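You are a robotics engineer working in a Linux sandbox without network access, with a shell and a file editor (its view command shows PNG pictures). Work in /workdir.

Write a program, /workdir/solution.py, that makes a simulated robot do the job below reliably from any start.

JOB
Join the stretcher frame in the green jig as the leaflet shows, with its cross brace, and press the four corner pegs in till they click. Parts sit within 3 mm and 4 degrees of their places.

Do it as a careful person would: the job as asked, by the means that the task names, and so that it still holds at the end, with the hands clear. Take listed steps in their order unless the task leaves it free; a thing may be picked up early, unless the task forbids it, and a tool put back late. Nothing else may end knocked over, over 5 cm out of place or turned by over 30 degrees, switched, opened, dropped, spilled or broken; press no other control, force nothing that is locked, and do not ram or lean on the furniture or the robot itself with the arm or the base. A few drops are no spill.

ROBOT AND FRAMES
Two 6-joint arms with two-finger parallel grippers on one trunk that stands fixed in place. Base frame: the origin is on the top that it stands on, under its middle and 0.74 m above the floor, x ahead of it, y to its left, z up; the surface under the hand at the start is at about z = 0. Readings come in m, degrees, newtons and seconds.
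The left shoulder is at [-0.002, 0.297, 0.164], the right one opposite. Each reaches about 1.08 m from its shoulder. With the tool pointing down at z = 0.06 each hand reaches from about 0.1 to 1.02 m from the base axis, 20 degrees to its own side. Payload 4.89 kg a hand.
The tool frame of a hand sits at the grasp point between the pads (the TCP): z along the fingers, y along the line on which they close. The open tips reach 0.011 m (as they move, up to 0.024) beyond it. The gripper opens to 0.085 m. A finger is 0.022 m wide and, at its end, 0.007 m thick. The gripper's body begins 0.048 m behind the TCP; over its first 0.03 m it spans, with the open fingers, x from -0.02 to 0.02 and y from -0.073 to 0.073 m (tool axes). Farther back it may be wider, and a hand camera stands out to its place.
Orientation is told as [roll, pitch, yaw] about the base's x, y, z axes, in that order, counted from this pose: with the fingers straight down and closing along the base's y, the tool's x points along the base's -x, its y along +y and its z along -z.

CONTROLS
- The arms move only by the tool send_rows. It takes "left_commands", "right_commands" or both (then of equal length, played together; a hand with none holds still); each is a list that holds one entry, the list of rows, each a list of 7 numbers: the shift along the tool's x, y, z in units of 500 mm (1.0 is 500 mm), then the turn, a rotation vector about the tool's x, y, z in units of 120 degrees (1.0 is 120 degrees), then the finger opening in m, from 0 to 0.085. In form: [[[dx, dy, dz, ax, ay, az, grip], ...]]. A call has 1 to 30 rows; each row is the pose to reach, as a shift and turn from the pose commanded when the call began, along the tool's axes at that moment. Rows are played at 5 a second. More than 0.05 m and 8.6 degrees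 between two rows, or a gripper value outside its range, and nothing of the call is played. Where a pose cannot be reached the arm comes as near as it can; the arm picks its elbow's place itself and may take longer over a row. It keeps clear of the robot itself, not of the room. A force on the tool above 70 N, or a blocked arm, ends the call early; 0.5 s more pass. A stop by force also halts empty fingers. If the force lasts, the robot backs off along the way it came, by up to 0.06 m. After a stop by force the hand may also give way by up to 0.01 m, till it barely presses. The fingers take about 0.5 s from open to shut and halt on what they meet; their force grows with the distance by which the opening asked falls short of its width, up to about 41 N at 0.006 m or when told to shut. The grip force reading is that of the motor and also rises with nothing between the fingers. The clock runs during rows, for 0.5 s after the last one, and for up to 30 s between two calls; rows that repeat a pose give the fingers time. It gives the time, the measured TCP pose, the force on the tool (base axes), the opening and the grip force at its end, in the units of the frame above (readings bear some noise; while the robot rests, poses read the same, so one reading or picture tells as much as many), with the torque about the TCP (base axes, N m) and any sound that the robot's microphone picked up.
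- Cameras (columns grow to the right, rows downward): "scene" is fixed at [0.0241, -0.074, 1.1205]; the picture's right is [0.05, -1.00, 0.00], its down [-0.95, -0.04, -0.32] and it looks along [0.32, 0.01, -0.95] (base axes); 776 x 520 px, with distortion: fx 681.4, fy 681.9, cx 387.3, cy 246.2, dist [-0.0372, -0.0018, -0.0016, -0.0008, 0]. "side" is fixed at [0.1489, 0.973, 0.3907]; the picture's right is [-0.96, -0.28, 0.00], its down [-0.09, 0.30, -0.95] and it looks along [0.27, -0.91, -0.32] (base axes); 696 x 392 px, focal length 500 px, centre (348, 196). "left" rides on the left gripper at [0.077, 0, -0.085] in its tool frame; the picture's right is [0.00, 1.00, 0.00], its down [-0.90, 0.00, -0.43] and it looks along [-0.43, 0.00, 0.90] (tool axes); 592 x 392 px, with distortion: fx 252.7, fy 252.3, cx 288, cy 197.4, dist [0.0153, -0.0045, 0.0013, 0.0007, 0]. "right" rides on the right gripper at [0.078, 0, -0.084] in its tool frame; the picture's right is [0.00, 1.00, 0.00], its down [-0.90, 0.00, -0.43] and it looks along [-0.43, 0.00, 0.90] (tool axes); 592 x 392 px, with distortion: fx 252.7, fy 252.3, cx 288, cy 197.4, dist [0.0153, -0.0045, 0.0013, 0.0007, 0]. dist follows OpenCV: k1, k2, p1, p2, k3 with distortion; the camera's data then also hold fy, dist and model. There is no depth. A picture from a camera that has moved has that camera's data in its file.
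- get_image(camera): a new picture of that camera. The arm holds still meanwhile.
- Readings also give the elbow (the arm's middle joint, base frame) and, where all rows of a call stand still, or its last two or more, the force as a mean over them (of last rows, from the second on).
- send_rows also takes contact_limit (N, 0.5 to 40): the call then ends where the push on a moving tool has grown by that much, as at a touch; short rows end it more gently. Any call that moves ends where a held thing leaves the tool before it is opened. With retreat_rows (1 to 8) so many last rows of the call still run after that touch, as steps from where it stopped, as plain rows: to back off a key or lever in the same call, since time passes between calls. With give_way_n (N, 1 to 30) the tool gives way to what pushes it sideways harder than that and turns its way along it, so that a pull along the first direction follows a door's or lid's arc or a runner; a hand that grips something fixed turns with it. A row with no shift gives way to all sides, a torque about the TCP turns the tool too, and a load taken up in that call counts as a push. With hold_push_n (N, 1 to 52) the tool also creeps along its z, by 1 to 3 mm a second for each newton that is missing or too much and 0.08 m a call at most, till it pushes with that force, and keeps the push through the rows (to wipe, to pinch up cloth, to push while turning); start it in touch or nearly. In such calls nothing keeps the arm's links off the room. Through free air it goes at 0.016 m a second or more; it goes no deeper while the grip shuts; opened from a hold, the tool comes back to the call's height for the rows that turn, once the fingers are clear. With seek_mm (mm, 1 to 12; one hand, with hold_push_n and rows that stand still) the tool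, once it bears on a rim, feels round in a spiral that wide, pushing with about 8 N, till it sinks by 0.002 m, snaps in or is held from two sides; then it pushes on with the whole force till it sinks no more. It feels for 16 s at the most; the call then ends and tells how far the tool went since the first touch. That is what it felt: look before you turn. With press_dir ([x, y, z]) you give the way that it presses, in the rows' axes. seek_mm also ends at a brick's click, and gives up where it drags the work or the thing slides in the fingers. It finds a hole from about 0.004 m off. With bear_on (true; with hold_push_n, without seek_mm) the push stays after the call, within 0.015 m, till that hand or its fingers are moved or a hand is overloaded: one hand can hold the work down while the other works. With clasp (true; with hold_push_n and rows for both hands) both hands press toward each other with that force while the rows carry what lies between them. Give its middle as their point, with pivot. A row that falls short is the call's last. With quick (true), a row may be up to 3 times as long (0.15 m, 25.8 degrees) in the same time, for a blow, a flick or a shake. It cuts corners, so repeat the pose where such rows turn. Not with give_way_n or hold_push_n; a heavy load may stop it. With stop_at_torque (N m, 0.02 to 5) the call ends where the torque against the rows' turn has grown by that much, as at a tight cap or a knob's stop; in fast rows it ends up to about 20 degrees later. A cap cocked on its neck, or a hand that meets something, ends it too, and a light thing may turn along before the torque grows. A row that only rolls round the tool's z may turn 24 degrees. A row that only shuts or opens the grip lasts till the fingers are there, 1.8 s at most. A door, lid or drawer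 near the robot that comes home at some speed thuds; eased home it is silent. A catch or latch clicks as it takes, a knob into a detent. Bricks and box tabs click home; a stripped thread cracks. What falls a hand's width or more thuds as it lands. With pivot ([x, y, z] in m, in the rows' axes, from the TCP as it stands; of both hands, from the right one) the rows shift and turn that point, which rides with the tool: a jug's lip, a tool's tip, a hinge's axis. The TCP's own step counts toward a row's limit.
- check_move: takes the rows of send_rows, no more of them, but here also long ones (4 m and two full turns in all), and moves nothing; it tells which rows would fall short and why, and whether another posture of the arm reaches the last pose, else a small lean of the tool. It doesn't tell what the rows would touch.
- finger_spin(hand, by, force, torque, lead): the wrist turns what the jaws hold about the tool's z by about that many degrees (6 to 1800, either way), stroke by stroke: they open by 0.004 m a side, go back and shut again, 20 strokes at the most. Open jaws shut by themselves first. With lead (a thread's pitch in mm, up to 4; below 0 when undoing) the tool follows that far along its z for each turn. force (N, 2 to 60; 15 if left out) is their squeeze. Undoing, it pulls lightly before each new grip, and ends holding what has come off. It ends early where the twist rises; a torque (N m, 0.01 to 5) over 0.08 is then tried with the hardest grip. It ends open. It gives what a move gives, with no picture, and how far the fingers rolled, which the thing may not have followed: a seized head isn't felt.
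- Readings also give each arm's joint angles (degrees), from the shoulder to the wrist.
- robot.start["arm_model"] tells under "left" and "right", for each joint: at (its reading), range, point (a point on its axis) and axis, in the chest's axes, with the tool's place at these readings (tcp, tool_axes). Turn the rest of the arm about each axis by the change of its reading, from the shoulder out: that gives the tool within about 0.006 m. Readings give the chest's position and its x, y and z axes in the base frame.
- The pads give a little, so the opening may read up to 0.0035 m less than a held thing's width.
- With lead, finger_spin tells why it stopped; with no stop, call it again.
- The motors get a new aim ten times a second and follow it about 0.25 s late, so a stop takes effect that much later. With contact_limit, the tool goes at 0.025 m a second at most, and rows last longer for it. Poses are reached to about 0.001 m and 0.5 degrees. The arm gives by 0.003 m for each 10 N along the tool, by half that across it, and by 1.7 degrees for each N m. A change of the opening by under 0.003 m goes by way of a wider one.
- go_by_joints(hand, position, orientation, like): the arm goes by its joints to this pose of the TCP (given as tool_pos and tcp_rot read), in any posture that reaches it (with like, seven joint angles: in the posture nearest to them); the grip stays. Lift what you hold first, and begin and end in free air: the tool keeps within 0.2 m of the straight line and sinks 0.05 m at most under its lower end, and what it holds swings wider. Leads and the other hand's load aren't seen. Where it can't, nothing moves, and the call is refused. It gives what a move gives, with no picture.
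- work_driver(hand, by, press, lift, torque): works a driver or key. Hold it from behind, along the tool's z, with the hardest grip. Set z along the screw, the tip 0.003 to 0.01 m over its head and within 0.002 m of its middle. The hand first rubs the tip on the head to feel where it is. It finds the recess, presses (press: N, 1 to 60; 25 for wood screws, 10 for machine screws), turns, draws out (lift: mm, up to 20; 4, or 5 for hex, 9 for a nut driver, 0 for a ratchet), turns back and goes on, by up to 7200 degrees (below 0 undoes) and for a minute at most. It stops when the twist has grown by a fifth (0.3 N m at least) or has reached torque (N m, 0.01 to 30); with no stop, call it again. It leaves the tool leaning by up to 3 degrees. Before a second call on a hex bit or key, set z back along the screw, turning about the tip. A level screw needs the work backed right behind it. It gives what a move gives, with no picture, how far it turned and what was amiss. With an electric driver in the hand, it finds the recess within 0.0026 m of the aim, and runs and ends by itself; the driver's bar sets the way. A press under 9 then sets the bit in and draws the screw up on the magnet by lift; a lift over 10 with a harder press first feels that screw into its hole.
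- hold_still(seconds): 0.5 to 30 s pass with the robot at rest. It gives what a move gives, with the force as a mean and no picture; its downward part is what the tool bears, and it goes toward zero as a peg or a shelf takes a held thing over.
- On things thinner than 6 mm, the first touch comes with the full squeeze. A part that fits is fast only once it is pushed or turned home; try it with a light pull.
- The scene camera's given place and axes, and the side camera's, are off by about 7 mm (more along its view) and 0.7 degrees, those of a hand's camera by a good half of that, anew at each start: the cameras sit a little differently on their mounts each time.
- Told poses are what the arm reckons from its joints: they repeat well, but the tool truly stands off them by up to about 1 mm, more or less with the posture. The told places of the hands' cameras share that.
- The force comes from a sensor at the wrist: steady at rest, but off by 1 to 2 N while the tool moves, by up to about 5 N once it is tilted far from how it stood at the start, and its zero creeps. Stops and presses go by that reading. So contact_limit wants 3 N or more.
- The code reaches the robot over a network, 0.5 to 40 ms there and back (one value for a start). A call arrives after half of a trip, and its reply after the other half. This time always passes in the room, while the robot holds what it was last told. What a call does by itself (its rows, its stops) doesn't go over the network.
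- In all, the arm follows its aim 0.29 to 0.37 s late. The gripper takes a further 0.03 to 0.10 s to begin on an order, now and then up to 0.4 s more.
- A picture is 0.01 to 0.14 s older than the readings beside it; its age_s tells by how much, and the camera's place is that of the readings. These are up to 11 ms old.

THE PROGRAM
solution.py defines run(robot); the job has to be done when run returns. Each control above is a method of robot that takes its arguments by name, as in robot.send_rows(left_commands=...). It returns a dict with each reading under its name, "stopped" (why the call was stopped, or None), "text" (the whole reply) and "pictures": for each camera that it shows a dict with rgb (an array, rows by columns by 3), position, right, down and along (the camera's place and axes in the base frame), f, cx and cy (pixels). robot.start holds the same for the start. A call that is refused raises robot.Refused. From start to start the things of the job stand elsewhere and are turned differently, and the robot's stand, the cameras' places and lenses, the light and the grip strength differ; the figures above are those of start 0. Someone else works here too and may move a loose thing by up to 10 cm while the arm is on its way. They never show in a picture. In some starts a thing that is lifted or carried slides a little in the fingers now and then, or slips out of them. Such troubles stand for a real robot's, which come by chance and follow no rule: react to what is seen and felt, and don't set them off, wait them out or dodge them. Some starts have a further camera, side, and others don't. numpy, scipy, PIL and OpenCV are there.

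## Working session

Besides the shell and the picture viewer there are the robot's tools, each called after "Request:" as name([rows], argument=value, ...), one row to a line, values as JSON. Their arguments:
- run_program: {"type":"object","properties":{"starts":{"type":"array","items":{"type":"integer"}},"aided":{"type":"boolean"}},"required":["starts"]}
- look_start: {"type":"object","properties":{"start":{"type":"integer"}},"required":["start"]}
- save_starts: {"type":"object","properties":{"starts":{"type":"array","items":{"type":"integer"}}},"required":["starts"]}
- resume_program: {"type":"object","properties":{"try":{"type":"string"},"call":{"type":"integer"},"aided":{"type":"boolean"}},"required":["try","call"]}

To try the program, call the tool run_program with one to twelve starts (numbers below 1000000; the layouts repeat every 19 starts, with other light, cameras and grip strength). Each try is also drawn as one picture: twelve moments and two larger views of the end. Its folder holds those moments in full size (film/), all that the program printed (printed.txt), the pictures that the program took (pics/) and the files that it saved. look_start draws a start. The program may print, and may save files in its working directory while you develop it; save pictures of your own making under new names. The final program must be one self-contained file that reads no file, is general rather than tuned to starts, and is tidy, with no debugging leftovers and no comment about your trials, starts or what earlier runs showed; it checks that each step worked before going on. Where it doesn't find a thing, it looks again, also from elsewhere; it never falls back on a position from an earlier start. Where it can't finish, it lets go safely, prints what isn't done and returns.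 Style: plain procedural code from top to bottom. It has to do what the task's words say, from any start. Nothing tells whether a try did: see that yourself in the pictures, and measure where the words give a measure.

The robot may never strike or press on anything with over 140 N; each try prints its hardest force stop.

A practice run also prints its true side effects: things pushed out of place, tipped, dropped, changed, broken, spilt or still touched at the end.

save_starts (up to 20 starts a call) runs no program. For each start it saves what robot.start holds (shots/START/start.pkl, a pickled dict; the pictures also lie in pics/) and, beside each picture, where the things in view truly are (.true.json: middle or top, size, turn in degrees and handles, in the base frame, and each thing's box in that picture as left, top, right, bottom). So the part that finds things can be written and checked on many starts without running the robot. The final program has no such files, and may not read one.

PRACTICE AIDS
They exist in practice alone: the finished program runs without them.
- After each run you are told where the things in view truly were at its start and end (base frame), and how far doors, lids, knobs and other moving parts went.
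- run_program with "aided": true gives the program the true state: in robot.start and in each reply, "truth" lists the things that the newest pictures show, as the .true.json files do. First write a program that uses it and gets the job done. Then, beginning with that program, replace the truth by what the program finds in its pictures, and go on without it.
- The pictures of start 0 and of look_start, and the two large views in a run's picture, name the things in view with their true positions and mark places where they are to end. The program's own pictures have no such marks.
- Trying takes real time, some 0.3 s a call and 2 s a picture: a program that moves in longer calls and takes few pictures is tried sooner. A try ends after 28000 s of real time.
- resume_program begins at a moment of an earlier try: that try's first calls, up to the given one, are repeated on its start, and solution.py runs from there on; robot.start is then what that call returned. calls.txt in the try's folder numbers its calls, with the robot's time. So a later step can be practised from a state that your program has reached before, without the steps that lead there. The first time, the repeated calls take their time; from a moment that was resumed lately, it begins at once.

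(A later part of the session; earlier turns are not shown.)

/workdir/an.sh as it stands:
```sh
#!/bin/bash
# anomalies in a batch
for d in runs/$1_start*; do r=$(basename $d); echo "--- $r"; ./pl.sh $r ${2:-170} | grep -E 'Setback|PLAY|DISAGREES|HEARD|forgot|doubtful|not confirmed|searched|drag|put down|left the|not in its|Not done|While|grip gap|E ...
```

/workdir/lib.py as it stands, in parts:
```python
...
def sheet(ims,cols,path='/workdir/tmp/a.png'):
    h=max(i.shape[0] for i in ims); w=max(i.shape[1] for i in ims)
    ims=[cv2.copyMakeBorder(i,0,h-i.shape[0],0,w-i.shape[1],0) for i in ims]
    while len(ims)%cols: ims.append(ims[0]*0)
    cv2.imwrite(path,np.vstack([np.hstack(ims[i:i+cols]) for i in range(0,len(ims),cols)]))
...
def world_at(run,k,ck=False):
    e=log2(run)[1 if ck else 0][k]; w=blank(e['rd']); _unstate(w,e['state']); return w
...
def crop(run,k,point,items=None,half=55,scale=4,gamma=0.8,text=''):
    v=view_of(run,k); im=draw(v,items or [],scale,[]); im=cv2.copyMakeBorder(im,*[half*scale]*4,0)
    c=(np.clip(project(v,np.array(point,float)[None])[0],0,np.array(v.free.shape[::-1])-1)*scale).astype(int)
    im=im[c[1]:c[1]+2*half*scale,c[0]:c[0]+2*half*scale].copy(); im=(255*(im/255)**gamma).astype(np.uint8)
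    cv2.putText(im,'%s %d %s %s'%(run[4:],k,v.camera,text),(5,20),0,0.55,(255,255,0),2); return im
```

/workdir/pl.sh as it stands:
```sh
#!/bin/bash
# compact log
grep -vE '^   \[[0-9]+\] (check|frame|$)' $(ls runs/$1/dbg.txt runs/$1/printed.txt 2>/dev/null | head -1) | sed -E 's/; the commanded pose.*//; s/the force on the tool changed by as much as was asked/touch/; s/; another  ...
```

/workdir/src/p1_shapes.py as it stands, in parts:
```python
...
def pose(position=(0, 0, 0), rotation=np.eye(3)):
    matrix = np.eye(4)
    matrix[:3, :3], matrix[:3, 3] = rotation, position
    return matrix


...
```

Request:
run_program(starts=[57,58,59,60,61,62,63,64,65,66,67,68])

```text
start 57: the program crashed; ended at 885 s after 551 calls; force stops 0; side effects: none; picture: runs/029_start57/film.png
truly, at the start (base frame, m): stretcher jig middle [0.359, 0.048, 0.028], turned -90.0 degrees; long stretcher bar middle [0.359, 0.25, 0.023], turned 0.0 degrees; short stretcher bar middle [0.337, -0.227, 0.023], turned -158.0 degrees; long stretcher bar middle [0.292, 0.309, 0.023], turned 178.0 degrees; short stretcher bar middle [0.451, -0.409, 0.009], turned 165.0 degrees; cross brace middle [0.428, 0.478, 0.011], turned -6.0 degrees; corner peg middle [0.536, -0.336, 0.014], turned -52.0 degrees; corner peg middle [0.174, -0.255, 0.014], turned -154.0 degrees; corner peg middle [0.171, -0.176, 0.014], turned -147.0 degrees; corner peg middle [0.306, -0.393, 0.014], turned -133.0 degrees; stretcher work board middle [0.359, 0.048, 0.016], turned -90.0 degrees; stretcher leaflet middle [0.632, 0.051, 0.133], turned -91.0 degrees
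truly, at the end (base frame, m): stretcher jig middle [0.359, 0.048, 0.028], turned -90.0 degrees; long stretcher bar middle [0.273, 0.048, 0.043], turned -90.0 degrees; short stretcher bar middle [0.358, -0.063, 0.043], turned -180.0 degrees; long stretcher bar middle [0.444, 0.048, 0.043], turned 90.0 degrees; short stretcher bar middle [0.444, -0.406, 0.011], turned 156.0 degrees; cross brace middle [0.359, 0.048, 0.043], turned -180.0 degrees; corner peg middle [0.536, -0.336, 0.014], turned -52.0 degrees; corner peg middle [0.174, -0.255, 0.014], turned -154.0 degrees; corner peg middle [0.171, -0.176, 0.014], turned -147.0 degrees; corner peg middle [0.306, -0.393, 0.014], turned -133.0 degrees; stretcher leaflet middle [0.632, 0.051, 0.133], turned -91.0 degrees; stretcher work board middle [0.359, 0.048, 0.016], turned -90.0 degrees
PLAY right 6 short by [0.0004 0.    ] joints [-18.7, -8.2, 0.0, 135.0, 127.0, 89.8, -3.8] other [ -8.   3. 112.  83.  56.  42.] 
   stopped in row 8 (right hand): the held thing left the tool; the commanded pose is now the measured one
Setback: the right hand was stopped: stopped in row 8 (right hand): the held thing left the tool; the commanded pose is now the measured one.
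The short bar has left the fingers.
Traceback (most recent call last):
  File "solution.py", line 2083, in run
    try: _run(_Timed(robot))
         ~~~~^^^^^^^^^^^^^^^
  File "solution.py", line 1973, in run
    checkpoint(world)  # dbg(
    ~~~~~~~~~~^^^^^^^
  File "solution.py", line 2042, in checkpoint
    if len(_CK)>_MAXSTALL and len(_CK[-_MAXSTALL]['state']['joined'])>=len(world.joined): raise RuntimeError('stalled')
                                                                                          ^^^^^^^^^^^^^^^^^^^^^^^^^^^^^
RuntimeError: stalled

start 58: the program ran to its end; ended at 942 s after 565 calls; force stops 0; side effects: none; picture: runs/029_start58/film.png
truly, at the start (base frame, m): stretcher jig middle [0.309, 0.098, 0.028], turned -90.0 degrees; long stretcher bar middle [0.241, 0.311, 0.023], turned -175.0 degrees; short stretcher bar middle [0.371, -0.177, 0.023], turned -18.0 degrees; long stretcher bar middle [0.309, 0.368, 0.023], turned 0.0 degrees; short stretcher bar middle [0.315, -0.352, 0.009], turned -6.0 degrees; cross brace middle [0.29, 0.523, 0.019], turned -119.0 degrees; corner peg middle [0.203, -0.172, 0.028], turned 111.0 degrees; corner peg middle [0.246, -0.19, 0.028], turned 166.0 degrees; corner peg middle [0.143, -0.067, 0.014], turned -68.0 degrees; corner peg middle [0.186, -0.342, 0.014], turned -96.0 degrees
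truly, at the end (base frame, m): stretcher jig middle [0.309, 0.098, 0.028], turned -90.0 degrees; long stretcher bar middle [0.394, 0.098, 0.043], turned 90.0 degrees; short stretcher bar middle [0.309, -0.013, 0.043], turned 0.0 degrees; long stretcher bar middle [0.223, 0.098, 0.043], turned 90.0 degrees; short stretcher bar middle [0.308, 0.209, 0.043], turned 0.0 degrees; cross brace middle [0.308, 0.098, 0.043], turned 180.0 degrees; corner peg middle [0.395, -0.013, 0.05], turned 136.0 degrees; corner peg middle [0.223, -0.013, 0.05], turned 171.0 degrees; corner peg middle [0.394, 0.209, 0.05], turned 91.0 degrees; corner peg middle [0.223, 0.209, 0.049], turned 102.0 degrees; stretcher leaflet middle [0.582, 0.109, 0.133], turned -90.0 degrees; stretcher work board middle [0.309, 0.098, 0.016], turned -90.0 degrees
Setback: no arm has a way to the long bar.
The frame is joined, and its four pegs are pressed home.

start 59: the program ran to its end; ended at 932 s after 579 calls; force stops 0; side effects: none; picture: runs/029_start59/film.png
truly, at the start (base frame, m): stretcher jig middle [0.359, 0.048, 0.028], turned -90.0 degrees; long stretcher bar middle [0.359, 0.25, 0.023], turned 0.0 degrees; short stretcher bar middle [0.359, -0.154, 0.023], turned 0.0 degrees; long stretcher bar middle [0.359, 0.318, 0.023], turned 0.0 degrees; short stretcher bar middle [0.503, -0.326, 0.023], turned -84.0 degrees; cross brace middle [0.283, 0.414, 0.023], turned 157.0 degrees; corner peg middle [0.177, -0.015, 0.014], turned -9.0 degrees; corner peg middle [0.208, -0.116, 0.028], turned 153.0 degrees; corner peg middle [0.221, -0.388, 0.014], turned 173.0 degrees; corner peg middle [0.344, -0.364, 0.014], turned -36.0 degrees; stretcher leaflet middle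 [0.632, 0.062, 0.133], turned -89.0 degrees; stretcher work board middle [0.359, 0.048, 0.016], turned -90.0 degrees
truly, at the end (base frame, m): stretcher jig middle [0.359, 0.048, 0.028], turned -90.0 degrees; long stretcher bar middle [0.274, 0.048, 0.043], turned -90.0 degrees; short stretcher bar middle [0.359, -0.062, 0.043], turned 0.0 degrees; long stretcher bar middle [0.445, 0.049, 0.043], turned -90.0 degrees; short stretcher bar middle [0.359, 0.16, 0.043], turned -180.0 degrees; cross brace middle [0.359, 0.049, 0.043], turned 0.0 degrees; corner peg middle [0.445, -0.062, 0.05], turned -22.0 degrees; corner peg middle [0.274, -0.063, 0.05], turned 169.0 degrees; corner peg middle [0.274, 0.159, 0.049], turned -87.0 degrees; corner peg middle [0.445, 0.16, 0.05], turned -2.0 degrees; stretcher leaflet middle [0.632, 0.062, 0.133], turned -89.0 degrees
PLAY left 12 short by [ 0.03   13.5655] joints [33.9, -6.7, 0.0, 133.4, 126.3, 90.8, -42.5] other [ -8. -12. 104.  92.  90.  -0.] 
   stopped in row 12 (left hand): the held thing left the tool; the commanded pose is now the measured one
Setback: the left arm was stopped: stopped in row 12 (left hand): the held thing left the tool; the commanded pose is now the measured one.
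The long bar has left the fingers.
The frame is joined, and its four pegs are pressed home.

start 60: the program ran to its end; ended at 1161 s after 699 calls; force stops 0; side effects: none; picture: runs/029_start60/film.png
truly, at the start (base frame, m): stretcher jig middle [0.359, 0.098, 0.028], turned -90.0 degrees; long stretcher bar middle [0.35, 0.524, 0.009], turned 176.0 degrees; short stretcher bar middle [0.392, -0.157, 0.023], turned 8.0 degrees; long stretcher bar middle [0.359, 0.368, 0.023], turned 0.0 degrees; short stretcher bar middle [0.194, -0.319, 0.009], turned -15.0 degrees; cross brace middle [0.283, 0.455, 0.023], turned -169.0 degrees; corner peg middle [0.545, -0.241, 0.014], turned 42.0 degrees; corner peg middle [0.459, -0.079, 0.028], turned -155.0 degrees; corner peg middle [0.342, -0.347, 0.008], turned -60.0 degrees; corner peg middle [0.436, -0.24, 0.028], turned -108.0 degrees
truly, at the end (base frame, m): stretcher jig middle [0.359, 0.098, 0.028], turned -90.0 degrees; long stretcher bar middle [0.445, 0.099, 0.043], turned 90.0 degrees; short stretcher bar middle [0.359, -0.013, 0.043], turned 0.0 degrees; long stretcher bar middle [0.273, 0.098, 0.043], turned 90.0 degrees; short stretcher bar middle [0.359, 0.209, 0.043], turned 0.0 degrees; cross brace middle [0.359, 0.098, 0.043], turned 0.0 degrees; corner peg middle [0.273, 0.209, 0.05], turned 99.0 degrees; corner peg middle [0.273, -0.013, 0.05], turned -150.0 degrees; corner peg middle [0.445, 0.21, 0.049], turned -94.0 degrees; corner peg middle [0.445, -0.012, 0.05], turned -154.0 degrees; stretcher leaflet middle [0.634, 0.133, 0.133], turned -90.0 degrees; stretcher work board middle [0.359, 0.098, 0.016], turned -90.0 degrees
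Setback: the fingers did not get the cross brace.
PLAY left 6 short by [0.0004 0.2236] joints [70.3, 39.1, 0.0, 72.5, 111.6, 90.2, 55.6] other [98.  2. 22. 24. 90.  0.] 
   stopped in row 8 (left hand): the held thing left the tool; the commanded pose is now the measured one
Setback: the left hand was stopped: stopped in row 8 (left hand): the held thing left the tool; the commanded pose is now the measured one.
The short bar has left the fingers.
The frame is joined, and its four pegs are pressed home.

start 61: the program ran to its end; ended at 922 s after 578 calls; force stops 0; side effects: none; picture: runs/029_start61/film.png
truly, at the start (base frame, m): stretcher jig middle [0.309, 0.098, 0.028], turned -90.0 degrees; long stretcher bar middle [0.309, 0.3, 0.023], turned 0.0 degrees; short stretcher bar middle [0.309, -0.104, 0.023], turned 0.0 degrees; long stretcher bar middle [0.309, 0.368, 0.023], turned 0.0 degrees; short stretcher bar middle [0.352, -0.163, 0.023], turned -177.0 degrees; cross brace middle [0.378, 0.495, 0.023], turned 18.0 degrees; corner peg middle [0.492, -0.203, 0.014], turned 20.0 degrees; corner peg middle [0.187, -0.311, 0.014], turned -62.0 degrees; corner peg middle [0.444, -0.336, 0.014], turned -178.0 degrees; corner peg middle [0.134, -0.281, 0.014], turned 16.0 degrees; stretcher leaflet middle [0.577, 0.098, 0.133], turned -90.0 degrees; stretcher work board middle [0.309, 0.098, 0.016], turned -90.0 degrees
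truly, at the end (base frame, m): stretcher jig middle [0.309, 0.098, 0.028], turned -90.0 degrees; long stretcher bar middle [0.223, 0.098, 0.043], turned 90.0 degrees; short stretcher bar middle [0.309, -0.013, 0.043], turned 0.0 degrees; long stretcher bar middle [0.394, 0.098, 0.043], turned 90.0 degrees; short stretcher bar middle [0.309, 0.21, 0.043], turned -180.0 degrees; cross brace middle [0.309, 0.098, 0.043], turned 0.0 degrees; corner peg middle [0.223, -0.013, 0.05], turned 57.0 degrees; corner peg middle [0.395, -0.013, 0.05], turned -30.0 degrees; corner peg middle [0.223, 0.209, 0.05], turned -109.0 degrees; corner peg middle [0.394, 0.209, 0.05], turned 112.0 degrees; stretcher leaflet middle [0.577, 0.098, 0.133], turned -90.0 degrees; stretcher work board middle [0.309, 0.098, 0.016], turned -90.0 degrees
PLAY right 5 short by [0.0002 0.3162] joints [63.2, 40.2, 0.0, 70.5, 110.3, 89.9, 63.3] other [ -8. -12. 104.  92.  90.   0.] 
   stopped in row 7 (right hand): the held thing left the tool; the commanded pose is now the measured one
Setback: the right hand was stopped: stopped in row 7 (right hand): the held thing left the tool; the commanded pose is now the measured one.
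The long bar has left the fingers.
The frame is joined, and its four pegs are pressed home.

start 62: the program ran to its end; ended at 946 s after 571 calls; force stops 0; side effects: none; picture: runs/029_start62/film.png
truly, at the start (base frame, m): stretcher jig middle [0.293, 0.002, 0.028], turned 179.0 degrees; long stretcher bar middle [0.359, 0.25, 0.023], turned 0.0 degrees; short stretcher bar middle [0.359, -0.154, 0.023], turned 0.0 degrees; long stretcher bar middle [0.256, 0.322, 0.023], turned -176.0 degrees; short stretcher bar middle [0.491, -0.382, 0.009], turned -176.0 degrees; cross brace middle [0.401, 0.457, 0.021], turned -52.0 degrees; corner peg middle [0.229, -0.403, 0.014], turned 83.0 degrees; corner peg middle [0.198, -0.148, 0.014], turned 76.0 degrees; corner peg middle [0.139, -0.309, 0.008], turned 27.0 degrees; corner peg middle [0.512, -0.31, 0.028], turned -42.0 degrees; stretcher work board middle [0.359, 0.048, 0.016], turned -90.0 degrees; stretcher leaflet middle [0.631, 0.029, 0.133], turned -90.0 degrees
truly, at the end (base frame, m): stretcher jig middle [0.293, 0.002, 0.028], turned 179.0 degrees; long stretcher bar middle [0.295, 0.088, 0.043], turned -1.0 degrees; short stretcher bar middle [0.404, 0.0, 0.043], turned 89.0 degrees; long stretcher bar middle [0.291, -0.083, 0.043], turned -1.0 degrees; short stretcher bar middle [0.182, 0.004, 0.043], turned 89.0 degrees; cross brace middle [0.293, 0.002, 0.043], turned 89.0 degrees; corner peg middle [0.406, 0.086, 0.049], turned -172.0 degrees; corner peg middle [0.184, 0.089, 0.05], turned 93.0 degrees; corner peg middle [0.402, -0.085, 0.05], turned 106.0 degrees; corner peg middle [0.18, -0.081, 0.05], turned 7.0 degrees; stretcher leaflet middle [0.631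, 0.029, 0.133], turned -90.0 degrees
The frame is joined, and its four pegs are pressed home.

start 63: the program ran to its end; ended at 816 s after 530 calls; force stops 0; side effects: none; picture: runs/029_start63/film.png
truly, at the start (base frame, m): stretcher jig middle [0.33, 0.11, 0.028], turned 94.0 degrees; long stretcher bar middle [0.309, 0.3, 0.023], turned 0.0 degrees; short stretcher bar middle [0.219, -0.116, 0.023], turned -2.0 degrees; long stretcher bar middle [0.309, 0.368, 0.023], turned 0.0 degrees; short stretcher bar middle [0.476, -0.318, 0.009], turned -124.0 degrees; cross brace middle [0.332, 0.508, 0.021], turned 60.0 degrees; corner peg middle [0.136, -0.012, 0.014], turned 163.0 degrees; corner peg middle [0.318, -0.208, 0.028], turned -114.0 degrees; corner peg middle [0.141, -0.067, 0.014], turned 158.0 degrees; corner peg middle [0.184, -0.262, 0.028], turned -24.0 degrees; stretcher leaflet middle [0.577, 0.098, 0.133], turned -90.0 degrees; stretcher work board middle [0.309, 0.098, 0.016], turned -90.0 degrees
truly, at the end (base frame, m): stretcher jig middle [0.33, 0.11, 0.028], turned 94.0 degrees; long stretcher bar middle [0.244, 0.105, 0.043], turned 94.0 degrees; short stretcher bar middle [0.323, 0.221, 0.043], turned 3.0 degrees; long stretcher bar middle [0.415, 0.115, 0.043], turned 94.0 degrees; short stretcher bar middle [0.337, -0.001, 0.043], turned -177.0 degrees; cross brace middle [0.33, 0.11, 0.043], turned 4.0 degrees; corner peg middle [0.251, -0.006, 0.05], turned 45.0 degrees; corner peg middle [0.422, 0.004, 0.05], turned -94.0 degrees; corner peg middle [0.408, 0.226, 0.05], turned -40.0 degrees; corner peg middle [0.237, 0.216, 0.049], turned -8.0 degrees; stretcher leaflet middle [0.577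, 0.098, 0.133], turned -90.0 degrees; stretcher work board middle [0.309, 0.098, 0.016], turned -90.0 degrees
The frame is joined, and its four pegs are pressed home.

start 64: the program ran to its end; ended at 1069 s after 635 calls; force stops 0; side effects: none; picture: runs/029_start64/film.png
truly, at the start (base frame, m): stretcher jig middle [0.263, 0.104, 0.028], turned -96.0 degrees; long stretcher bar middle [0.309, 0.3, 0.023], turned 0.0 degrees; short stretcher bar middle [0.309, -0.104, 0.023], turned 0.0 degrees; long stretcher bar middle [0.309, 0.368, 0.023], turned 0.0 degrees; short stretcher bar middle [0.309, -0.172, 0.023], turned 0.0 degrees; cross brace middle [0.307, 0.521, 0.018], turned 155.0 degrees; corner peg middle [0.434, -0.106, 0.028], turned 129.0 degrees; corner peg middle [0.493, -0.257, 0.014], turned 39.0 degrees; corner peg middle [0.25, -0.326, 0.014], turned 104.0 degrees; corner peg middle [0.155, -0.224, 0.028], turned 136.0 degrees; stretcher leaflet middle [0.581, -0.004, 0.133], turned -89.0 degrees; stretcher work board middle [0.309, 0.098, 0.016], turned -90.0 degrees
truly, at the end (base frame, m): stretcher jig middle [0.263, 0.104, 0.028], turned -96.0 degrees; long stretcher bar middle [0.178, 0.113, 0.043], turned -97.0 degrees; short stretcher bar middle [0.276, 0.215, 0.043], turned -6.0 degrees; long stretcher bar middle [0.348, 0.095, 0.043], turned 84.0 degrees; short stretcher bar middle [0.251, -0.006, 0.043], turned 174.0 degrees; cross brace middle [0.263, 0.104, 0.043], turned -6.0 degrees; corner peg middle [0.166, 0.003, 0.05], turned -61.0 degrees; corner peg middle [0.336, -0.015, 0.05], turned 3.0 degrees; corner peg middle [0.191, 0.224, 0.049], turned 162.0 degrees; corner peg middle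 [0.361, 0.205, 0.05], turned -169.0 degrees; stretcher leaflet middle [0.581, -0.004, 0.133], turned -89.0 degrees; stretcher work board middle [0.309, 0.098, 0.016], turned -90.0 degrees
Setback: the right hand was stopped: stopped in row 4 (right hand): the force on the tool changed by as much as was asked; the commanded pose now lies on the row's line, as far along as the tool got.
PLAY right 4 short by [0.0007 0.4614] joints [39.8, 6.9, 0.0, 118.4, 125.3, 90.2, 1.4] other [ -8. -12. 104.  92.  90.   0.] 
   stopped in row 6 (right hand): the held thing left the tool; the commanded pose is now the measured one
Setback: the right arm was stopped: stopped in row 6 (right hand): the held thing left the tool; the commanded pose is now the measured one.
The peg has left the fingers.
The frame is joined, and its four pegs are pressed home.

start 65: the program ran to its end; ended at 871 s after 552 calls; force stops 0; side effects: none; picture: runs/029_start65/film.png
truly, at the start (base frame, m): stretcher jig middle [0.276, 0.039, 0.028], turned 0.0 degrees; long stretcher bar middle [0.32, 0.244, 0.023], turned -172.0 degrees; short stretcher bar middle [0.359, -0.154, 0.023], turned 0.0 degrees; long stretcher bar middle [0.384, 0.33, 0.023], turned 2.0 degrees; short stretcher bar middle [0.282, -0.215, 0.023], turned -7.0 degrees; cross brace middle [0.308, 0.418, 0.023], turned -177.0 degrees; corner peg middle [0.448, -0.373, 0.014], turned 96.0 degrees; corner peg middle [0.455, -0.339, 0.028], turned 32.0 degrees; corner peg middle [0.232, -0.289, 0.028], turned 162.0 degrees; corner peg middle [0.531, -0.257, 0.014], turned 135.0 degrees; stretcher work board middle [0.359, 0.048, 0.016], turned -90.0 degrees; stretcher leaflet middle [0.627, 0.049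, 0.133], turned -90.0 degrees
truly, at the end (base frame, m): stretcher jig middle [0.276, 0.039, 0.028], turned 0.0 degrees; long stretcher bar middle [0.276, 0.124, 0.043], turned 180.0 degrees; short stretcher bar middle [0.387, 0.039, 0.043], turned 90.0 degrees; long stretcher bar middle [0.276, -0.047, 0.043], turned 0.0 degrees; short stretcher bar middle [0.165, 0.039, 0.043], turned -90.0 degrees; cross brace middle [0.276, 0.039, 0.043], turned 90.0 degrees; corner peg middle [0.387, 0.124, 0.049], turned 162.0 degrees; corner peg middle [0.165, -0.046, 0.05], turned 166.0 degrees; corner peg middle [0.165, 0.125, 0.05], turned 178.0 degrees; corner peg middle [0.387, -0.047, 0.05], turned 159.0 degrees; stretcher leaflet middle [0.627, 0.049, 0.133], turned -90.0 degrees
Setback: the left hand was stopped: stopped in row 4 (left hand): the force on the tool changed by as much as was asked; the commanded pose now lies on the row's line, as far along as the tool got.
The frame is joined, and its four pegs are pressed home.

start 66: the program ran to its end; ended at 1000 s after 604 calls; force stops 0; side effects: none; picture: runs/029_start66/film.png
truly, at the start (base frame, m): stretcher jig middle [0.359, 0.098, 0.028], turned -90.0 degrees; long stretcher bar middle [0.359, 0.3, 0.023], turned 0.0 degrees; short stretcher bar middle [0.359, -0.104, 0.023], turned 0.0 degrees; long stretcher bar middle [0.408, 0.421, 0.023], turned 13.0 degrees; short stretcher bar middle [0.38, -0.206, 0.023], turned 2.0 degrees; cross brace middle [0.301, 0.514, 0.009], turned -180.0 degrees; corner peg middle [0.291, -0.336, 0.014], turned -178.0 degrees; corner peg middle [0.235, -0.336, 0.014], turned 143.0 degrees; corner peg middle [0.21, -0.2, 0.028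], turned -127.0 degrees; corner peg middle [0.302, -0.358, 0.014], turned 86.0 degrees; stretcher leaflet middle [0.627, 0.098, 0.133], turned -90.0 degrees; stretcher work board middle [0.359, 0.098, 0.016], turned -90.0 degrees
truly, at the end (base frame, m): stretcher jig middle [0.359, 0.098, 0.028], turned -90.0 degrees; long stretcher bar middle [0.444, 0.098, 0.043], turned 90.0 degrees; short stretcher bar middle [0.359, -0.013, 0.043], turned 0.0 degrees; long stretcher bar middle [0.273, 0.098, 0.043], turned -90.0 degrees; short stretcher bar middle [0.359, 0.21, 0.043], turned 180.0 degrees; cross brace middle [0.358, 0.098, 0.043], turned 0.0 degrees; corner peg middle [0.273, -0.013, 0.05], turned -107.0 degrees; corner peg middle [0.445, 0.209, 0.05], turned -170.0 degrees; corner peg middle [0.273, 0.209, 0.05], turned -75.0 degrees; corner peg middle [0.444, -0.013, 0.05], turned 118.0 degrees; stretcher leaflet middle [0.627, 0.098, 0.133], turned -90.0 degrees; stretcher work board middle [0.359, 0.098, 0.016], turned -90.0 degrees
Setback: the left hand was stopped: stopped in row 4 (left hand): the force on the tool changed by as much as was asked; the commanded pose now lies on the row's line, as far along as the tool got.
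The frame is joined, and its four pegs are pressed home.

start 67: the program ran to its end; ended at 930 s after 589 calls; force stops 0; side effects: none; picture: runs/029_start67/film.png
truly, at the start (base frame, m): stretcher jig middle [0.309, 0.098, 0.028], turned -90.0 degrees; long stretcher bar middle [0.309, 0.3, 0.023], turned 0.0 degrees; short stretcher bar middle [0.292, -0.136, 0.023], turned 177.0 degrees; long stretcher bar middle [0.325, 0.371, 0.023], turned -169.0 degrees; short stretcher bar middle [0.273, -0.199, 0.023], turned 6.0 degrees; cross brace middle [0.247, 0.463, 0.023], turned -177.0 degrees; corner peg middle [0.429, -0.156, 0.028], turned -173.0 degrees; corner peg middle [0.142, -0.056, 0.014], turned -179.0 degrees; corner peg middle [0.469, -0.216, 0.014], turned 151.0 degrees; corner peg middle [0.24, -0.341, 0.014], turned -76.0 degrees; stretcher leaflet middle [0.58, 0.102, 0.133], turned -91.0 degrees; stretcher work board middle [0.309, 0.098, 0.016], turned -90.0 degrees
truly, at the end (base frame, m): stretcher jig middle [0.309, 0.098, 0.028], turned -90.0 degrees; long stretcher bar middle [0.223, 0.099, 0.043], turned -90.0 degrees; short stretcher bar middle [0.308, 0.21, 0.043], turned 180.0 degrees; long stretcher bar middle [0.394, 0.098, 0.043], turned -90.0 degrees; short stretcher bar middle [0.309, -0.013, 0.043], turned 0.0 degrees; cross brace middle [0.308, 0.098, 0.043], turned 180.0 degrees; corner peg middle [0.223, -0.012, 0.05], turned -142.0 degrees; corner peg middle [0.394, 0.209, 0.05], turned -20.0 degrees; corner peg middle [0.394, -0.013, 0.049], turned 178.0 degrees; corner peg middle [0.223, 0.21, 0.049], turned -43.0 degrees; stretcher leaflet middle [0.58, 0.102, 0.133], turned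 -91.0 degrees; stretcher work board middle [0.309, 0.098, 0.016], turned -90.0 degrees
The frame is joined, and its four pegs are pressed home.

start 68: the program ran to its end; ended at 833 s after 551 calls; force stops 0; side effects: none; picture: runs/029_start68/film.png
truly, at the start (base frame, m): stretcher jig middle [0.359, 0.098, 0.028], turned -90.0 degrees; long stretcher bar middle [0.359, 0.3, 0.023], turned 0.0 degrees; short stretcher bar middle [0.359, -0.104, 0.023], turned 0.0 degrees; long stretcher bar middle [0.359, 0.368, 0.023], turned 0.0 degrees; short stretcher bar middle [0.214, -0.321, 0.02], turned -106.0 degrees; cross brace middle [0.348, 0.491, 0.023], turned 55.0 degrees; corner peg middle [0.473, -0.32, 0.014], turned 118.0 degrees; corner peg middle [0.337, -0.326, 0.014], turned -124.0 degrees; corner peg middle [0.183, -0.138, 0.014], turned 173.0 degrees; corner peg middle [0.428, -0.202, 0.028], turned 155.0 degrees
truly, at the end (base frame, m): stretcher jig middle [0.359, 0.098, 0.028], turned -90.0 degrees; long stretcher bar middle [0.273, 0.098, 0.043], turned -90.0 degrees; short stretcher bar middle [0.359, -0.013, 0.043], turned 0.0 degrees; long stretcher bar middle [0.444, 0.098, 0.043], turned 90.0 degrees; short stretcher bar middle [0.358, 0.209, 0.043], turned 0.0 degrees; cross brace middle [0.359, 0.098, 0.043], turned 0.0 degrees; corner peg middle [0.444, 0.209, 0.049], turned 176.0 degrees; corner peg middle [0.445, -0.013, 0.05], turned -89.0 degrees; corner peg middle [0.273, 0.209, 0.05], turned -137.0 degrees; corner peg middle [0.274, -0.013, 0.05], turned -177.0 degrees; stretcher leaflet middle [0.628, 0.104, 0.133], turned -90.0 degrees; stretcher work board middle [0.359, 0.098, 0.016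], turned -90.0 degrees
Setback: the fingers did not get the short bar.
The frame is joined, and its four pegs are pressed home.
```

```bash
cd /workdir; ./pl.sh 029_start57 200 | awk '/ck 1[0-9] /{f=1} f' | head -120
```

```text
== ck 10 t 312.8 cpu 21 pics 40 joined 2 loose 6 {'right': 'cross brace'}
 [313] held 40 [0.56 0.74 0.73 0.7 0.42] 21 mm [-0.6 -0.3 -6.1] deg [-0.1 -8.9 0.2]
 [315] held 41 [0.7 0.46 0.72 0.68 0.58] 28 mm [-2.2 -0.3 2.3] deg [-0.1 3.5 0.2]
 [318] held 42 [0.61 0.82 0.47 0.82 0.68] 28 mm [-0.6 -0.3 -6.1] deg [-0.1 -8.9 0.2]
 [320] put down at [0.3593 0.2476 0.0335] [0.1541 0. 0.9881]
== ck 11 t 331.4 cpu 23 pics 43 joined 2 loose 7 {}
 [342] pick cross brace [0.3531 0.2473 0.023 ] [ 0. -0. 1.] fit 0.92 left cost 0.7 0.036
 [355] hover 0.99 42 mm [ 0.4 0.1 -0. ] deg [-0. -0. -0.]
== ck 12 t 365.6 cpu 25 pics 46 joined 2 loose 6 {'left': 'cross brace'}
 [366] held 46 [0.93 0.86 0.89 0.9 0.88] 35 mm [0. 0.1 0.8] deg [-0.1 -1.2 0.4]
 [366] place left [0. 0. 0.009] cost 0.1 0.036 [[ 35. 10. 124. 134. 89. 35.]]
 [368] held 47 [0.96 0.88 0.89 0.91 0.91] 35 mm [-0. 0. -0.9] deg [ 0. 0.8 -0. ]
 [370] held 48 [0.96 0.91 0.87 0.76 0.92] 35 mm [-0. 0. 0.1] deg [ 0. 0.5 -0. ]
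 [370] correction mm [1.2 0.4 0.1] deg [ 0. -0.4 0.3]
 [380] lowered [ 0.6 -0.1 -0.5] [0.0, -0.2, 1.2] [0.02, -0.01, 0.02] stopped in row 9 ( None
 [391] lowered [ 0.4 -0.1 8. ] [0.4, -0.5, 1.3] [0.01, 0.01, 0.01] stopped in row 10 None
== ck 13 t 393.0 cpu 26 pics 49 joined 3 loose 6 {}
 [404] jig 49 [0.3592 0.0481 0.034 ] 90.0 [ 0.88 326. ]
== ck 14 t 403.9 cpu 27 pics 51 joined 3 loose 6 {}
 [410] pick short bar [ 0.337 -0.2265 0.023 ] [ 0. -0. 1.] fit 0.95 right cost 0.1 0.046
 [416] hover 0.99 62 mm [-0.2 -0.1 0. ] deg [-0. -0. 0.]
== ck 15 t 427.1 cpu 30 pics 54 joined 3 loose 5 {'right': 'short bar'}
 [427] held 54 [0.97 0.91 0.79 0.92 0.85] 45 mm [0.2 0.7 0.5] deg [ 0. -0.2 0.4]
 [427] place right [-0.111 0. 0.009] cost 0.1 0.046 [[ 34. 9. 127. 135. 90. 34.]]
 [437] held 55 [0.93 0.89 0.81 0.75 0.87] 45 mm [ 0.1 -0. -0.3] deg [-0. -0.2 -0. ]
 [439] held 56 [0.97 0.91 0.84 0.76 0.92] 47 mm [-0. -0. -0.3] deg [-0. -0.2 -0.1]
 [439] correction mm [ 1.3 0.4 -0.1] deg [-0.3 0. 0.1]
 [449] lowered [-0.3 0.3 -0.2] [-0.2, -0.1, 1.0] [0.04, 0.04, 0.01] stopped in row 10 None
 [461] lowered [-0.6 0.1 8.3] [0.3, -0.1, 1.0] [0.02, 0.02, 0.02] stopped in row 10 None
== ck 16 t 462.2 cpu 31 pics 57 joined 4 loose 5 {}
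 [473] jig 57 [0.3589 0.0481 0.034 ] 90.1 [ 0.78 311. ]
== ck 17 t 473.2 cpu 31 pics 59 joined 4 loose 5 {}
 [496] pick short bar [ 0.451 -0.4089 0.009 ] [ 0. -0. 1.] fit 0.80 right cost 0.6 0.046
 [504] hover 0.93 62 mm [-0.5 0.3 -0. ] deg [-0. 0. -0.1]
PLAY right 6 short by [0.0004 0. ] joints [-18.7, -8.2, 0.0, 135.0, 127.0, 89.8, -3.8] other [ -8. 3. 112. 83. 56. 42.] 
 stopped in row 8 (right hand): the held thing left the tool
Setback: the right hand was stopped: stopped in row 8 (right hand): the held thing left the tool
== ck 18 t 515.6 cpu 34 pics 64 joined 4 loose 4 {'right': 'short bar'}
The short bar has left the fingers.
 [530] jig 64 [0.3591 0.048 0.034 ] 90.0 [ 0.86 301. ]
== ck 19 t 529.6 cpu 35 pics 66 joined 4 loose 4 {}
 [538] found short bar [ 0.4439 -0.4061 0.014 ] [0. 0. 1.] 0.84
 [538] searched for short bar [ 0.4507 -0.4085 0.0901] found
== ck 20 t 537.6 cpu 36 pics 68 joined 4 loose 5 {}
 [546] not confirmed short bar [ 0.4439 -0.4061 0.014 ] None 68
== ck 21 t 546.2 cpu 38 pics 70 joined 4 loose 4 {}
 [573] found short bar [ 0.4439 -0.404 0.01 ] [ 0.03 -0.18 0.98] 0.84
 [573] searched for short bar [ 0.4439 -0.4061 0.014 ] found
== ck 22 t 573.0 cpu 42 pics 74 joined 4 loose 5 {}
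 [582] not confirmed short bar [ 0.4439 -0.404 0.01 ] None 74
== ck 23 t 582.1 cpu 46 pics 76 joined 4 loose 4 {}
 [611] found short bar [ 0.4437 -0.4053 0.014 ] [0. 0. 1.] 0.83
 [611] searched for short bar [ 0.4439 -0.404 0.01 ] found
== ck 24 t 611.2 cpu 50 pics 80 joined 4 loose 5 {}
 [620] not confirmed short bar [ 0.4437 -0.4053 0.014 ] None 80
== ck 25 t 620.0 cpu 53 pics 82 joined 4 loose 4 {}
 [647] found short bar [ 0.4441 -0.4043 0.0103] [ 0.03 -0.11 0.99] 0.83
 [647] searched for short bar [ 0.4437 -0.4053 0.014 ] found
== ck 26 t 647.0 cpu 57 pics 86 joined 4 loose 5 {}
 [656] not confirmed short bar [ 0.4441 -0.4043 0.0103] None 86
== ck 27 t 655.9 cpu 60 pics 88 joined 4 loose 4 {}
 [684] doubtful short bar [ 0.4433 -0.4056 0.014 ] [ 0. -0. 1.] 0.74
 [684] searched for short bar [ 0.4441 -0.4043 0.0103] found
== ck 28 t 683.5 cpu 65 pics 92 joined 4 loose 5 {}
 [695] not confirmed short bar [ 0.4433 -0.4056 0.014 ] None 92
== ck 29 t 695.1 cpu 67 pics 94 joined 4 loose 4 {}
 [707] doubtful short bar [ 0.4437 -0.4059 0.014 ] [ 0. -0. 1.] 0.60
 [707] searched for short bar [ 0.4433 -0.4056 0.014 ] found
== ck 30 t 707.4 cpu 71 pics 96 joined 4 loose 5 {}
 [720] not confirmed short bar [ 0.4437 -0.4059 0.014 ] None 96
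== ck 31 t 719.7 cpu 74 pics 98 joined 4 loose 4 {}
 [732] found short bar [ 0.4435 -0.4056 0.014 ] [-0. 0. 1.] 0.79
 [732] searched for short bar [ 0.4437 -0.4059 0.014 ] found
== ck 32 t 732.5 cpu 75 pics 100 joined 4 loose 5 {}
 [743] not confirmed short bar [ 0.4435 -0.4056 0.014 ] None 100
== ck 33 t 743.1 cpu 78 pics 102 joined 4 loose 4 {}
 [756] found short bar [ 0.4435 -0.4059 0.014 ] [-0. 0. 1.] 0.78
 [756] searched for short bar [ 0.4435 -0.4056 0.014 ] found
== ck 34 t 755.7 cpu 79 pics 104 joined 4 loose 5 {}
 [766] not confirmed short bar [ 0.4435 -0.4059 0.014 ] None 104
== ck 35 t 766.3 cpu 83 pics 106 joined 4 loose 4 {}
 [780] found short bar [ 0.4437 -0.4056 0.014 ] [-0. 0. 1.] 0.78
 [780] searched for short bar [ 0.4435 -0.4059 0.014 ] found
== ck 36 t 780.2 cpu 84 pics 108 joined 4 loose 5 {}
 [791] not confirmed short bar [ 0.4437 -0.4056 0.014 ] None 108
== ck 37 t 790.7 cpu 88 pics 110 joined 4 loose 4 {}
 [804] found short bar [ 0.4436 -0.4056 0.014 ] [-0. 0. 1.] 0.80
 [804] searched for short bar [ 0.4437 -0.4056 0.014 ] found
== ck 38 t 803.9 cpu 89 pics 112 joined 4 loose 5 {}
 [814] not confirmed short bar [ 0.4436 -0.4056 0.014 ] None 112
== ck 39 t 814.4 cpu 92 pics 114 joined 4 loose 4 {}
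 [828] found short bar [ 0.4438 -0.4055 0.014 ] [-0. 0. 1.] 0.77
 [828] searched for short bar [ 0.4436 -0.4056 0.014 ] found
== ck 40 t 827.9 cpu 93 pics 116 joined 4 loose 5 {}
 [838] not confirmed short bar [ 0.4438 -0.4055 0.014 ] None 116
== ck 41 t 838.5 cpu 96 pics 118 joined 4 loose 4 {}
 [851] found short bar [ 0.4435 -0.4057 0.014 ] [-0. 0. 1.] 0.80
 [851] searched for short bar [ 0.4438 -0.4055 0.014 ] found
== ck 42 t 851.1 cpu 97 pics 120 joined 4 loose 5 {}
 [862] not confirmed short bar [ 0.4435 -0.4057 0.014 ] None 120
== ck 43 t 861.7 cpu 101 pics 122 joined 4 loose 4 {}
 [875] found short bar [ 0.4435 -0.4059 0.014 ] [-0. 0. 1.] 0.77
 [875] searched for short bar [ 0.4435 -0.4057 0.014 ] found
== ck 44 t 874.7 cpu 102 pics 124 joined 4 loose 5 {}
 [885] not confirmed short bar [ 0.4435 -0.4059 0.014 ] None 124
real 1125 {'get_image': (126, 139), 'check_move': (120, 90), 'send_rows': (304, 781), 'hold_still': (1, 1)} 05:11:29
cpu 105.123538118 pics 126
```

```bash
cd /workdir; ./an.sh 029 150 | awk '/start58/{f=1} f'
```

```text
--- 029_start58
 [102] ROBOT DISAGREES right 26 0 [[56.0, 25.0, 85.0, 116.0, 77.0, 117.0], [57.0, 26.0, 89.0, 127.0, 74.0, 60.0], [57.0, 27.0, 93.0, 138.0, 71.0, 1.0]
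Setback: no arm has a way to the long bar.
--- 029_start59
PLAY left 12 short by [ 0.03 13.5655] joints [33.9, -6.7, 0.0, 133.4, 126.3, 90.8, -42.5] other [ -8. -12. 104. 92. 90. -0.] 
 stopped in row 12 (left hand): the held thing left the tool
Setback: the left arm was stopped: stopped in row 12 (left hand): the held thing left the tool
The long bar has left the fingers.
 [157] doubtful long bar [0.3348 0.1542 0.048 ] [ 0. -0.34 -0.94] 0.62
 [157] searched for long bar [0.2968 0.0752 0.0907] found
--- 029_start60
 [270] ROBOT DISAGREES left 27 1 [[-56.0, -6.0, 128.0, 93.0, 81.0, -163.0], [-55.0, -13.0, 134.0, 102.0, 84.0, -126.0], [-53.0, -22.0, 141.0, 111.0, 8
 [270] ROBOT DISAGREES left 27 1 [[-56.0, -6.0, 128.0, 93.0, 81.0, -163.0], [-52.0, -14.0, 134.0, 99.0, 83.0, -126.0], [-50.0, -22.0, 142.0, 108.0, 86
 [270] ROBOT DISAGREES left 27 1 [[-56.0, -6.0, 128.0, 93.0, 81.0, -163.0], [-49.0, -11.0, 131.0, 99.0, 83.0, -124.0], [-49.0, -20.0, 139.0, 109.0, 86
 [410] grip gap 0.0 0.022
Setback: the fingers did not get the cross brace.
 [427] not confirmed cross brace [0.2821 0.4546 0.023 ] None 48
 [427] searched for cross brace [0.2821 0.4546 0.023 ] found
PLAY left 6 short by [0.0004 0.2236] joints [70.3, 39.1, 0.0, 72.5, 111.6, 90.2, 55.6] other [98. 2. 22. 24. 90. 0.] 
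 stopped in row 8 (left hand): the held thing left the tool
Setback: the left hand was stopped: stopped in row 8 (left hand): the held thing left the tool
The short bar has left the fingers.
 [683] searched for short bar [ 0.1934 -0.3177 0.09 ] found
--- 029_start61
PLAY right 5 short by [0.0002 0.3162] joints [63.2, 40.2, 0.0, 70.5, 110.3, 89.9, 63.3] other [ -8. -12. 104. 92. 90. 0.] 
 stopped in row 7 (right hand): the held thing left the tool
Setback: the right hand was stopped: stopped in row 7 (right hand): the held thing left the tool
The long bar has left the fingers.
 [168] searched for long bar [0.3087 0.3001 0.0901] found
--- 029_start62
 [366] drag short bar [ 0.3589 -0.1546 0.023 ] [-0.0338 -0.009 0. ] right [ 0.3589 -0.1546 0.0557] [-0. -0. -1.] cost 0.9
 [397] dragged [-0.0329 -0.0087 0.0001] [2.8, 0.7, 3.8]
 [665] ROBOT DISAGREES right 26 0 [[55.0, -4.0, 130.0, 93.0, 110.0, 9.0], [69.0, -5.0, 92.0, 63.0, 103.0, 3.0], [83.0, -5.0, 53.0, 34.0, 96.0, -3.0]] 
--- 029_start63
--- 029_start64
Setback: the right hand was stopped: stopped in row 4 (right hand): touch
 [452] forgot short bar [ 0.3086 -0.1037 0.023 ] 0.12 126
 [524] searched for short bar [ 0.3086 -0.1037 0.023 ] found
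PLAY right 4 short by [0.0007 0.4614] joints [39.8, 6.9, 0.0, 118.4, 125.3, 90.2, 1.4] other [ -8. -12. 104. 92. 90. 0.] 
 stopped in row 6 (right hand): the held thing left the tool
Setback: the right arm was stopped: stopped in row 6 (right hand): the held thing left the tool
The peg has left the fingers.
 [674] searched for peg [ 0.3371 -0.0158 0.0915] found
--- 029_start65
Setback: the left hand was stopped: stopped in row 4 (left hand): touch
 [305] not confirmed cross brace [0.3079 0.4179 0.023 ] None 37
 [305] searched for cross brace [0.3079 0.4179 0.023 ] found
--- 029_start66
Setback: the left hand was stopped: stopped in row 4 (left hand): touch
 [160] forgot long bar [0.3593 0.3006 0.023 ] 0.10 216
 [240] searched for long bar [0.3593 0.3006 0.023 ] found
 [343] drag cross brace [0.3012 0.5138 0.009 ] [0.0175 0.0303 0. ] left [0.306 0.5126 0.0435] [-0.2 0.05 -0.98] cost 3.0
 [366] dragged [0.0173 0.031 0.0004] [-2.1, -1.4, 4.5]
 [380] not confirmed cross brace [0.3185 0.5448 0.009 ] None 40
 [380] searched for cross brace [0.3185 0.5448 0.009 ] found
--- 029_start67
 [301] put down at [0.359 0.2978 0.0852] [0.7011 0.0025 0.713 ]
 [327] not confirmed cross brace [0.3594 0.2974 0.0844] None 38
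 [327] searched for cross brace [0.3594 0.2974 0.0844] found
--- 029_start68
 [363] grip gap 0.0 0.032
Setback: the fingers did not get the short bar.
 [376] forgot short bar [ 0.3587 -0.104 0.023 ] 0.00 47
 [380] ROBOT DISAGREES right 26 0 [[69.0, 5.0, 113.0, 75.0, 119.0, -5.0], [75.0, -1.0, 80.0, 48.0, 114.0, -5.0], [86.0, -0.0, 48.0, 33.0, 102.0, -3.0]
 [380] ROBOT DISAGREES right 26 0 [[69.0, 5.0, 113.0, 75.0, 119.0, -5.0], [71.0, -0.0, 79.0, 49.0, 112.0, -8.0], [82.0, -1.0, 48.0, 33.0, 101.0, -6.0]
 [446] searched for short bar [ 0.3587 -0.104 0.023 ] found
```

```bash
cd /workdir; cat > tmp/s57.py <<'E'
import sys; sys.path.insert(0,'/workdir')
from lib import *
r='029_start57'
w=world_at(r,20,True); part=w.loose[-1]
ims=[crop(r,k,part.pose[:3,3],[],half=150,scale=2,gamma=0.7) for k in (66,67,68,69,70,71)]
sheet(ims,3)
E
python tmp/s57.py
```

```text
(no output)
```

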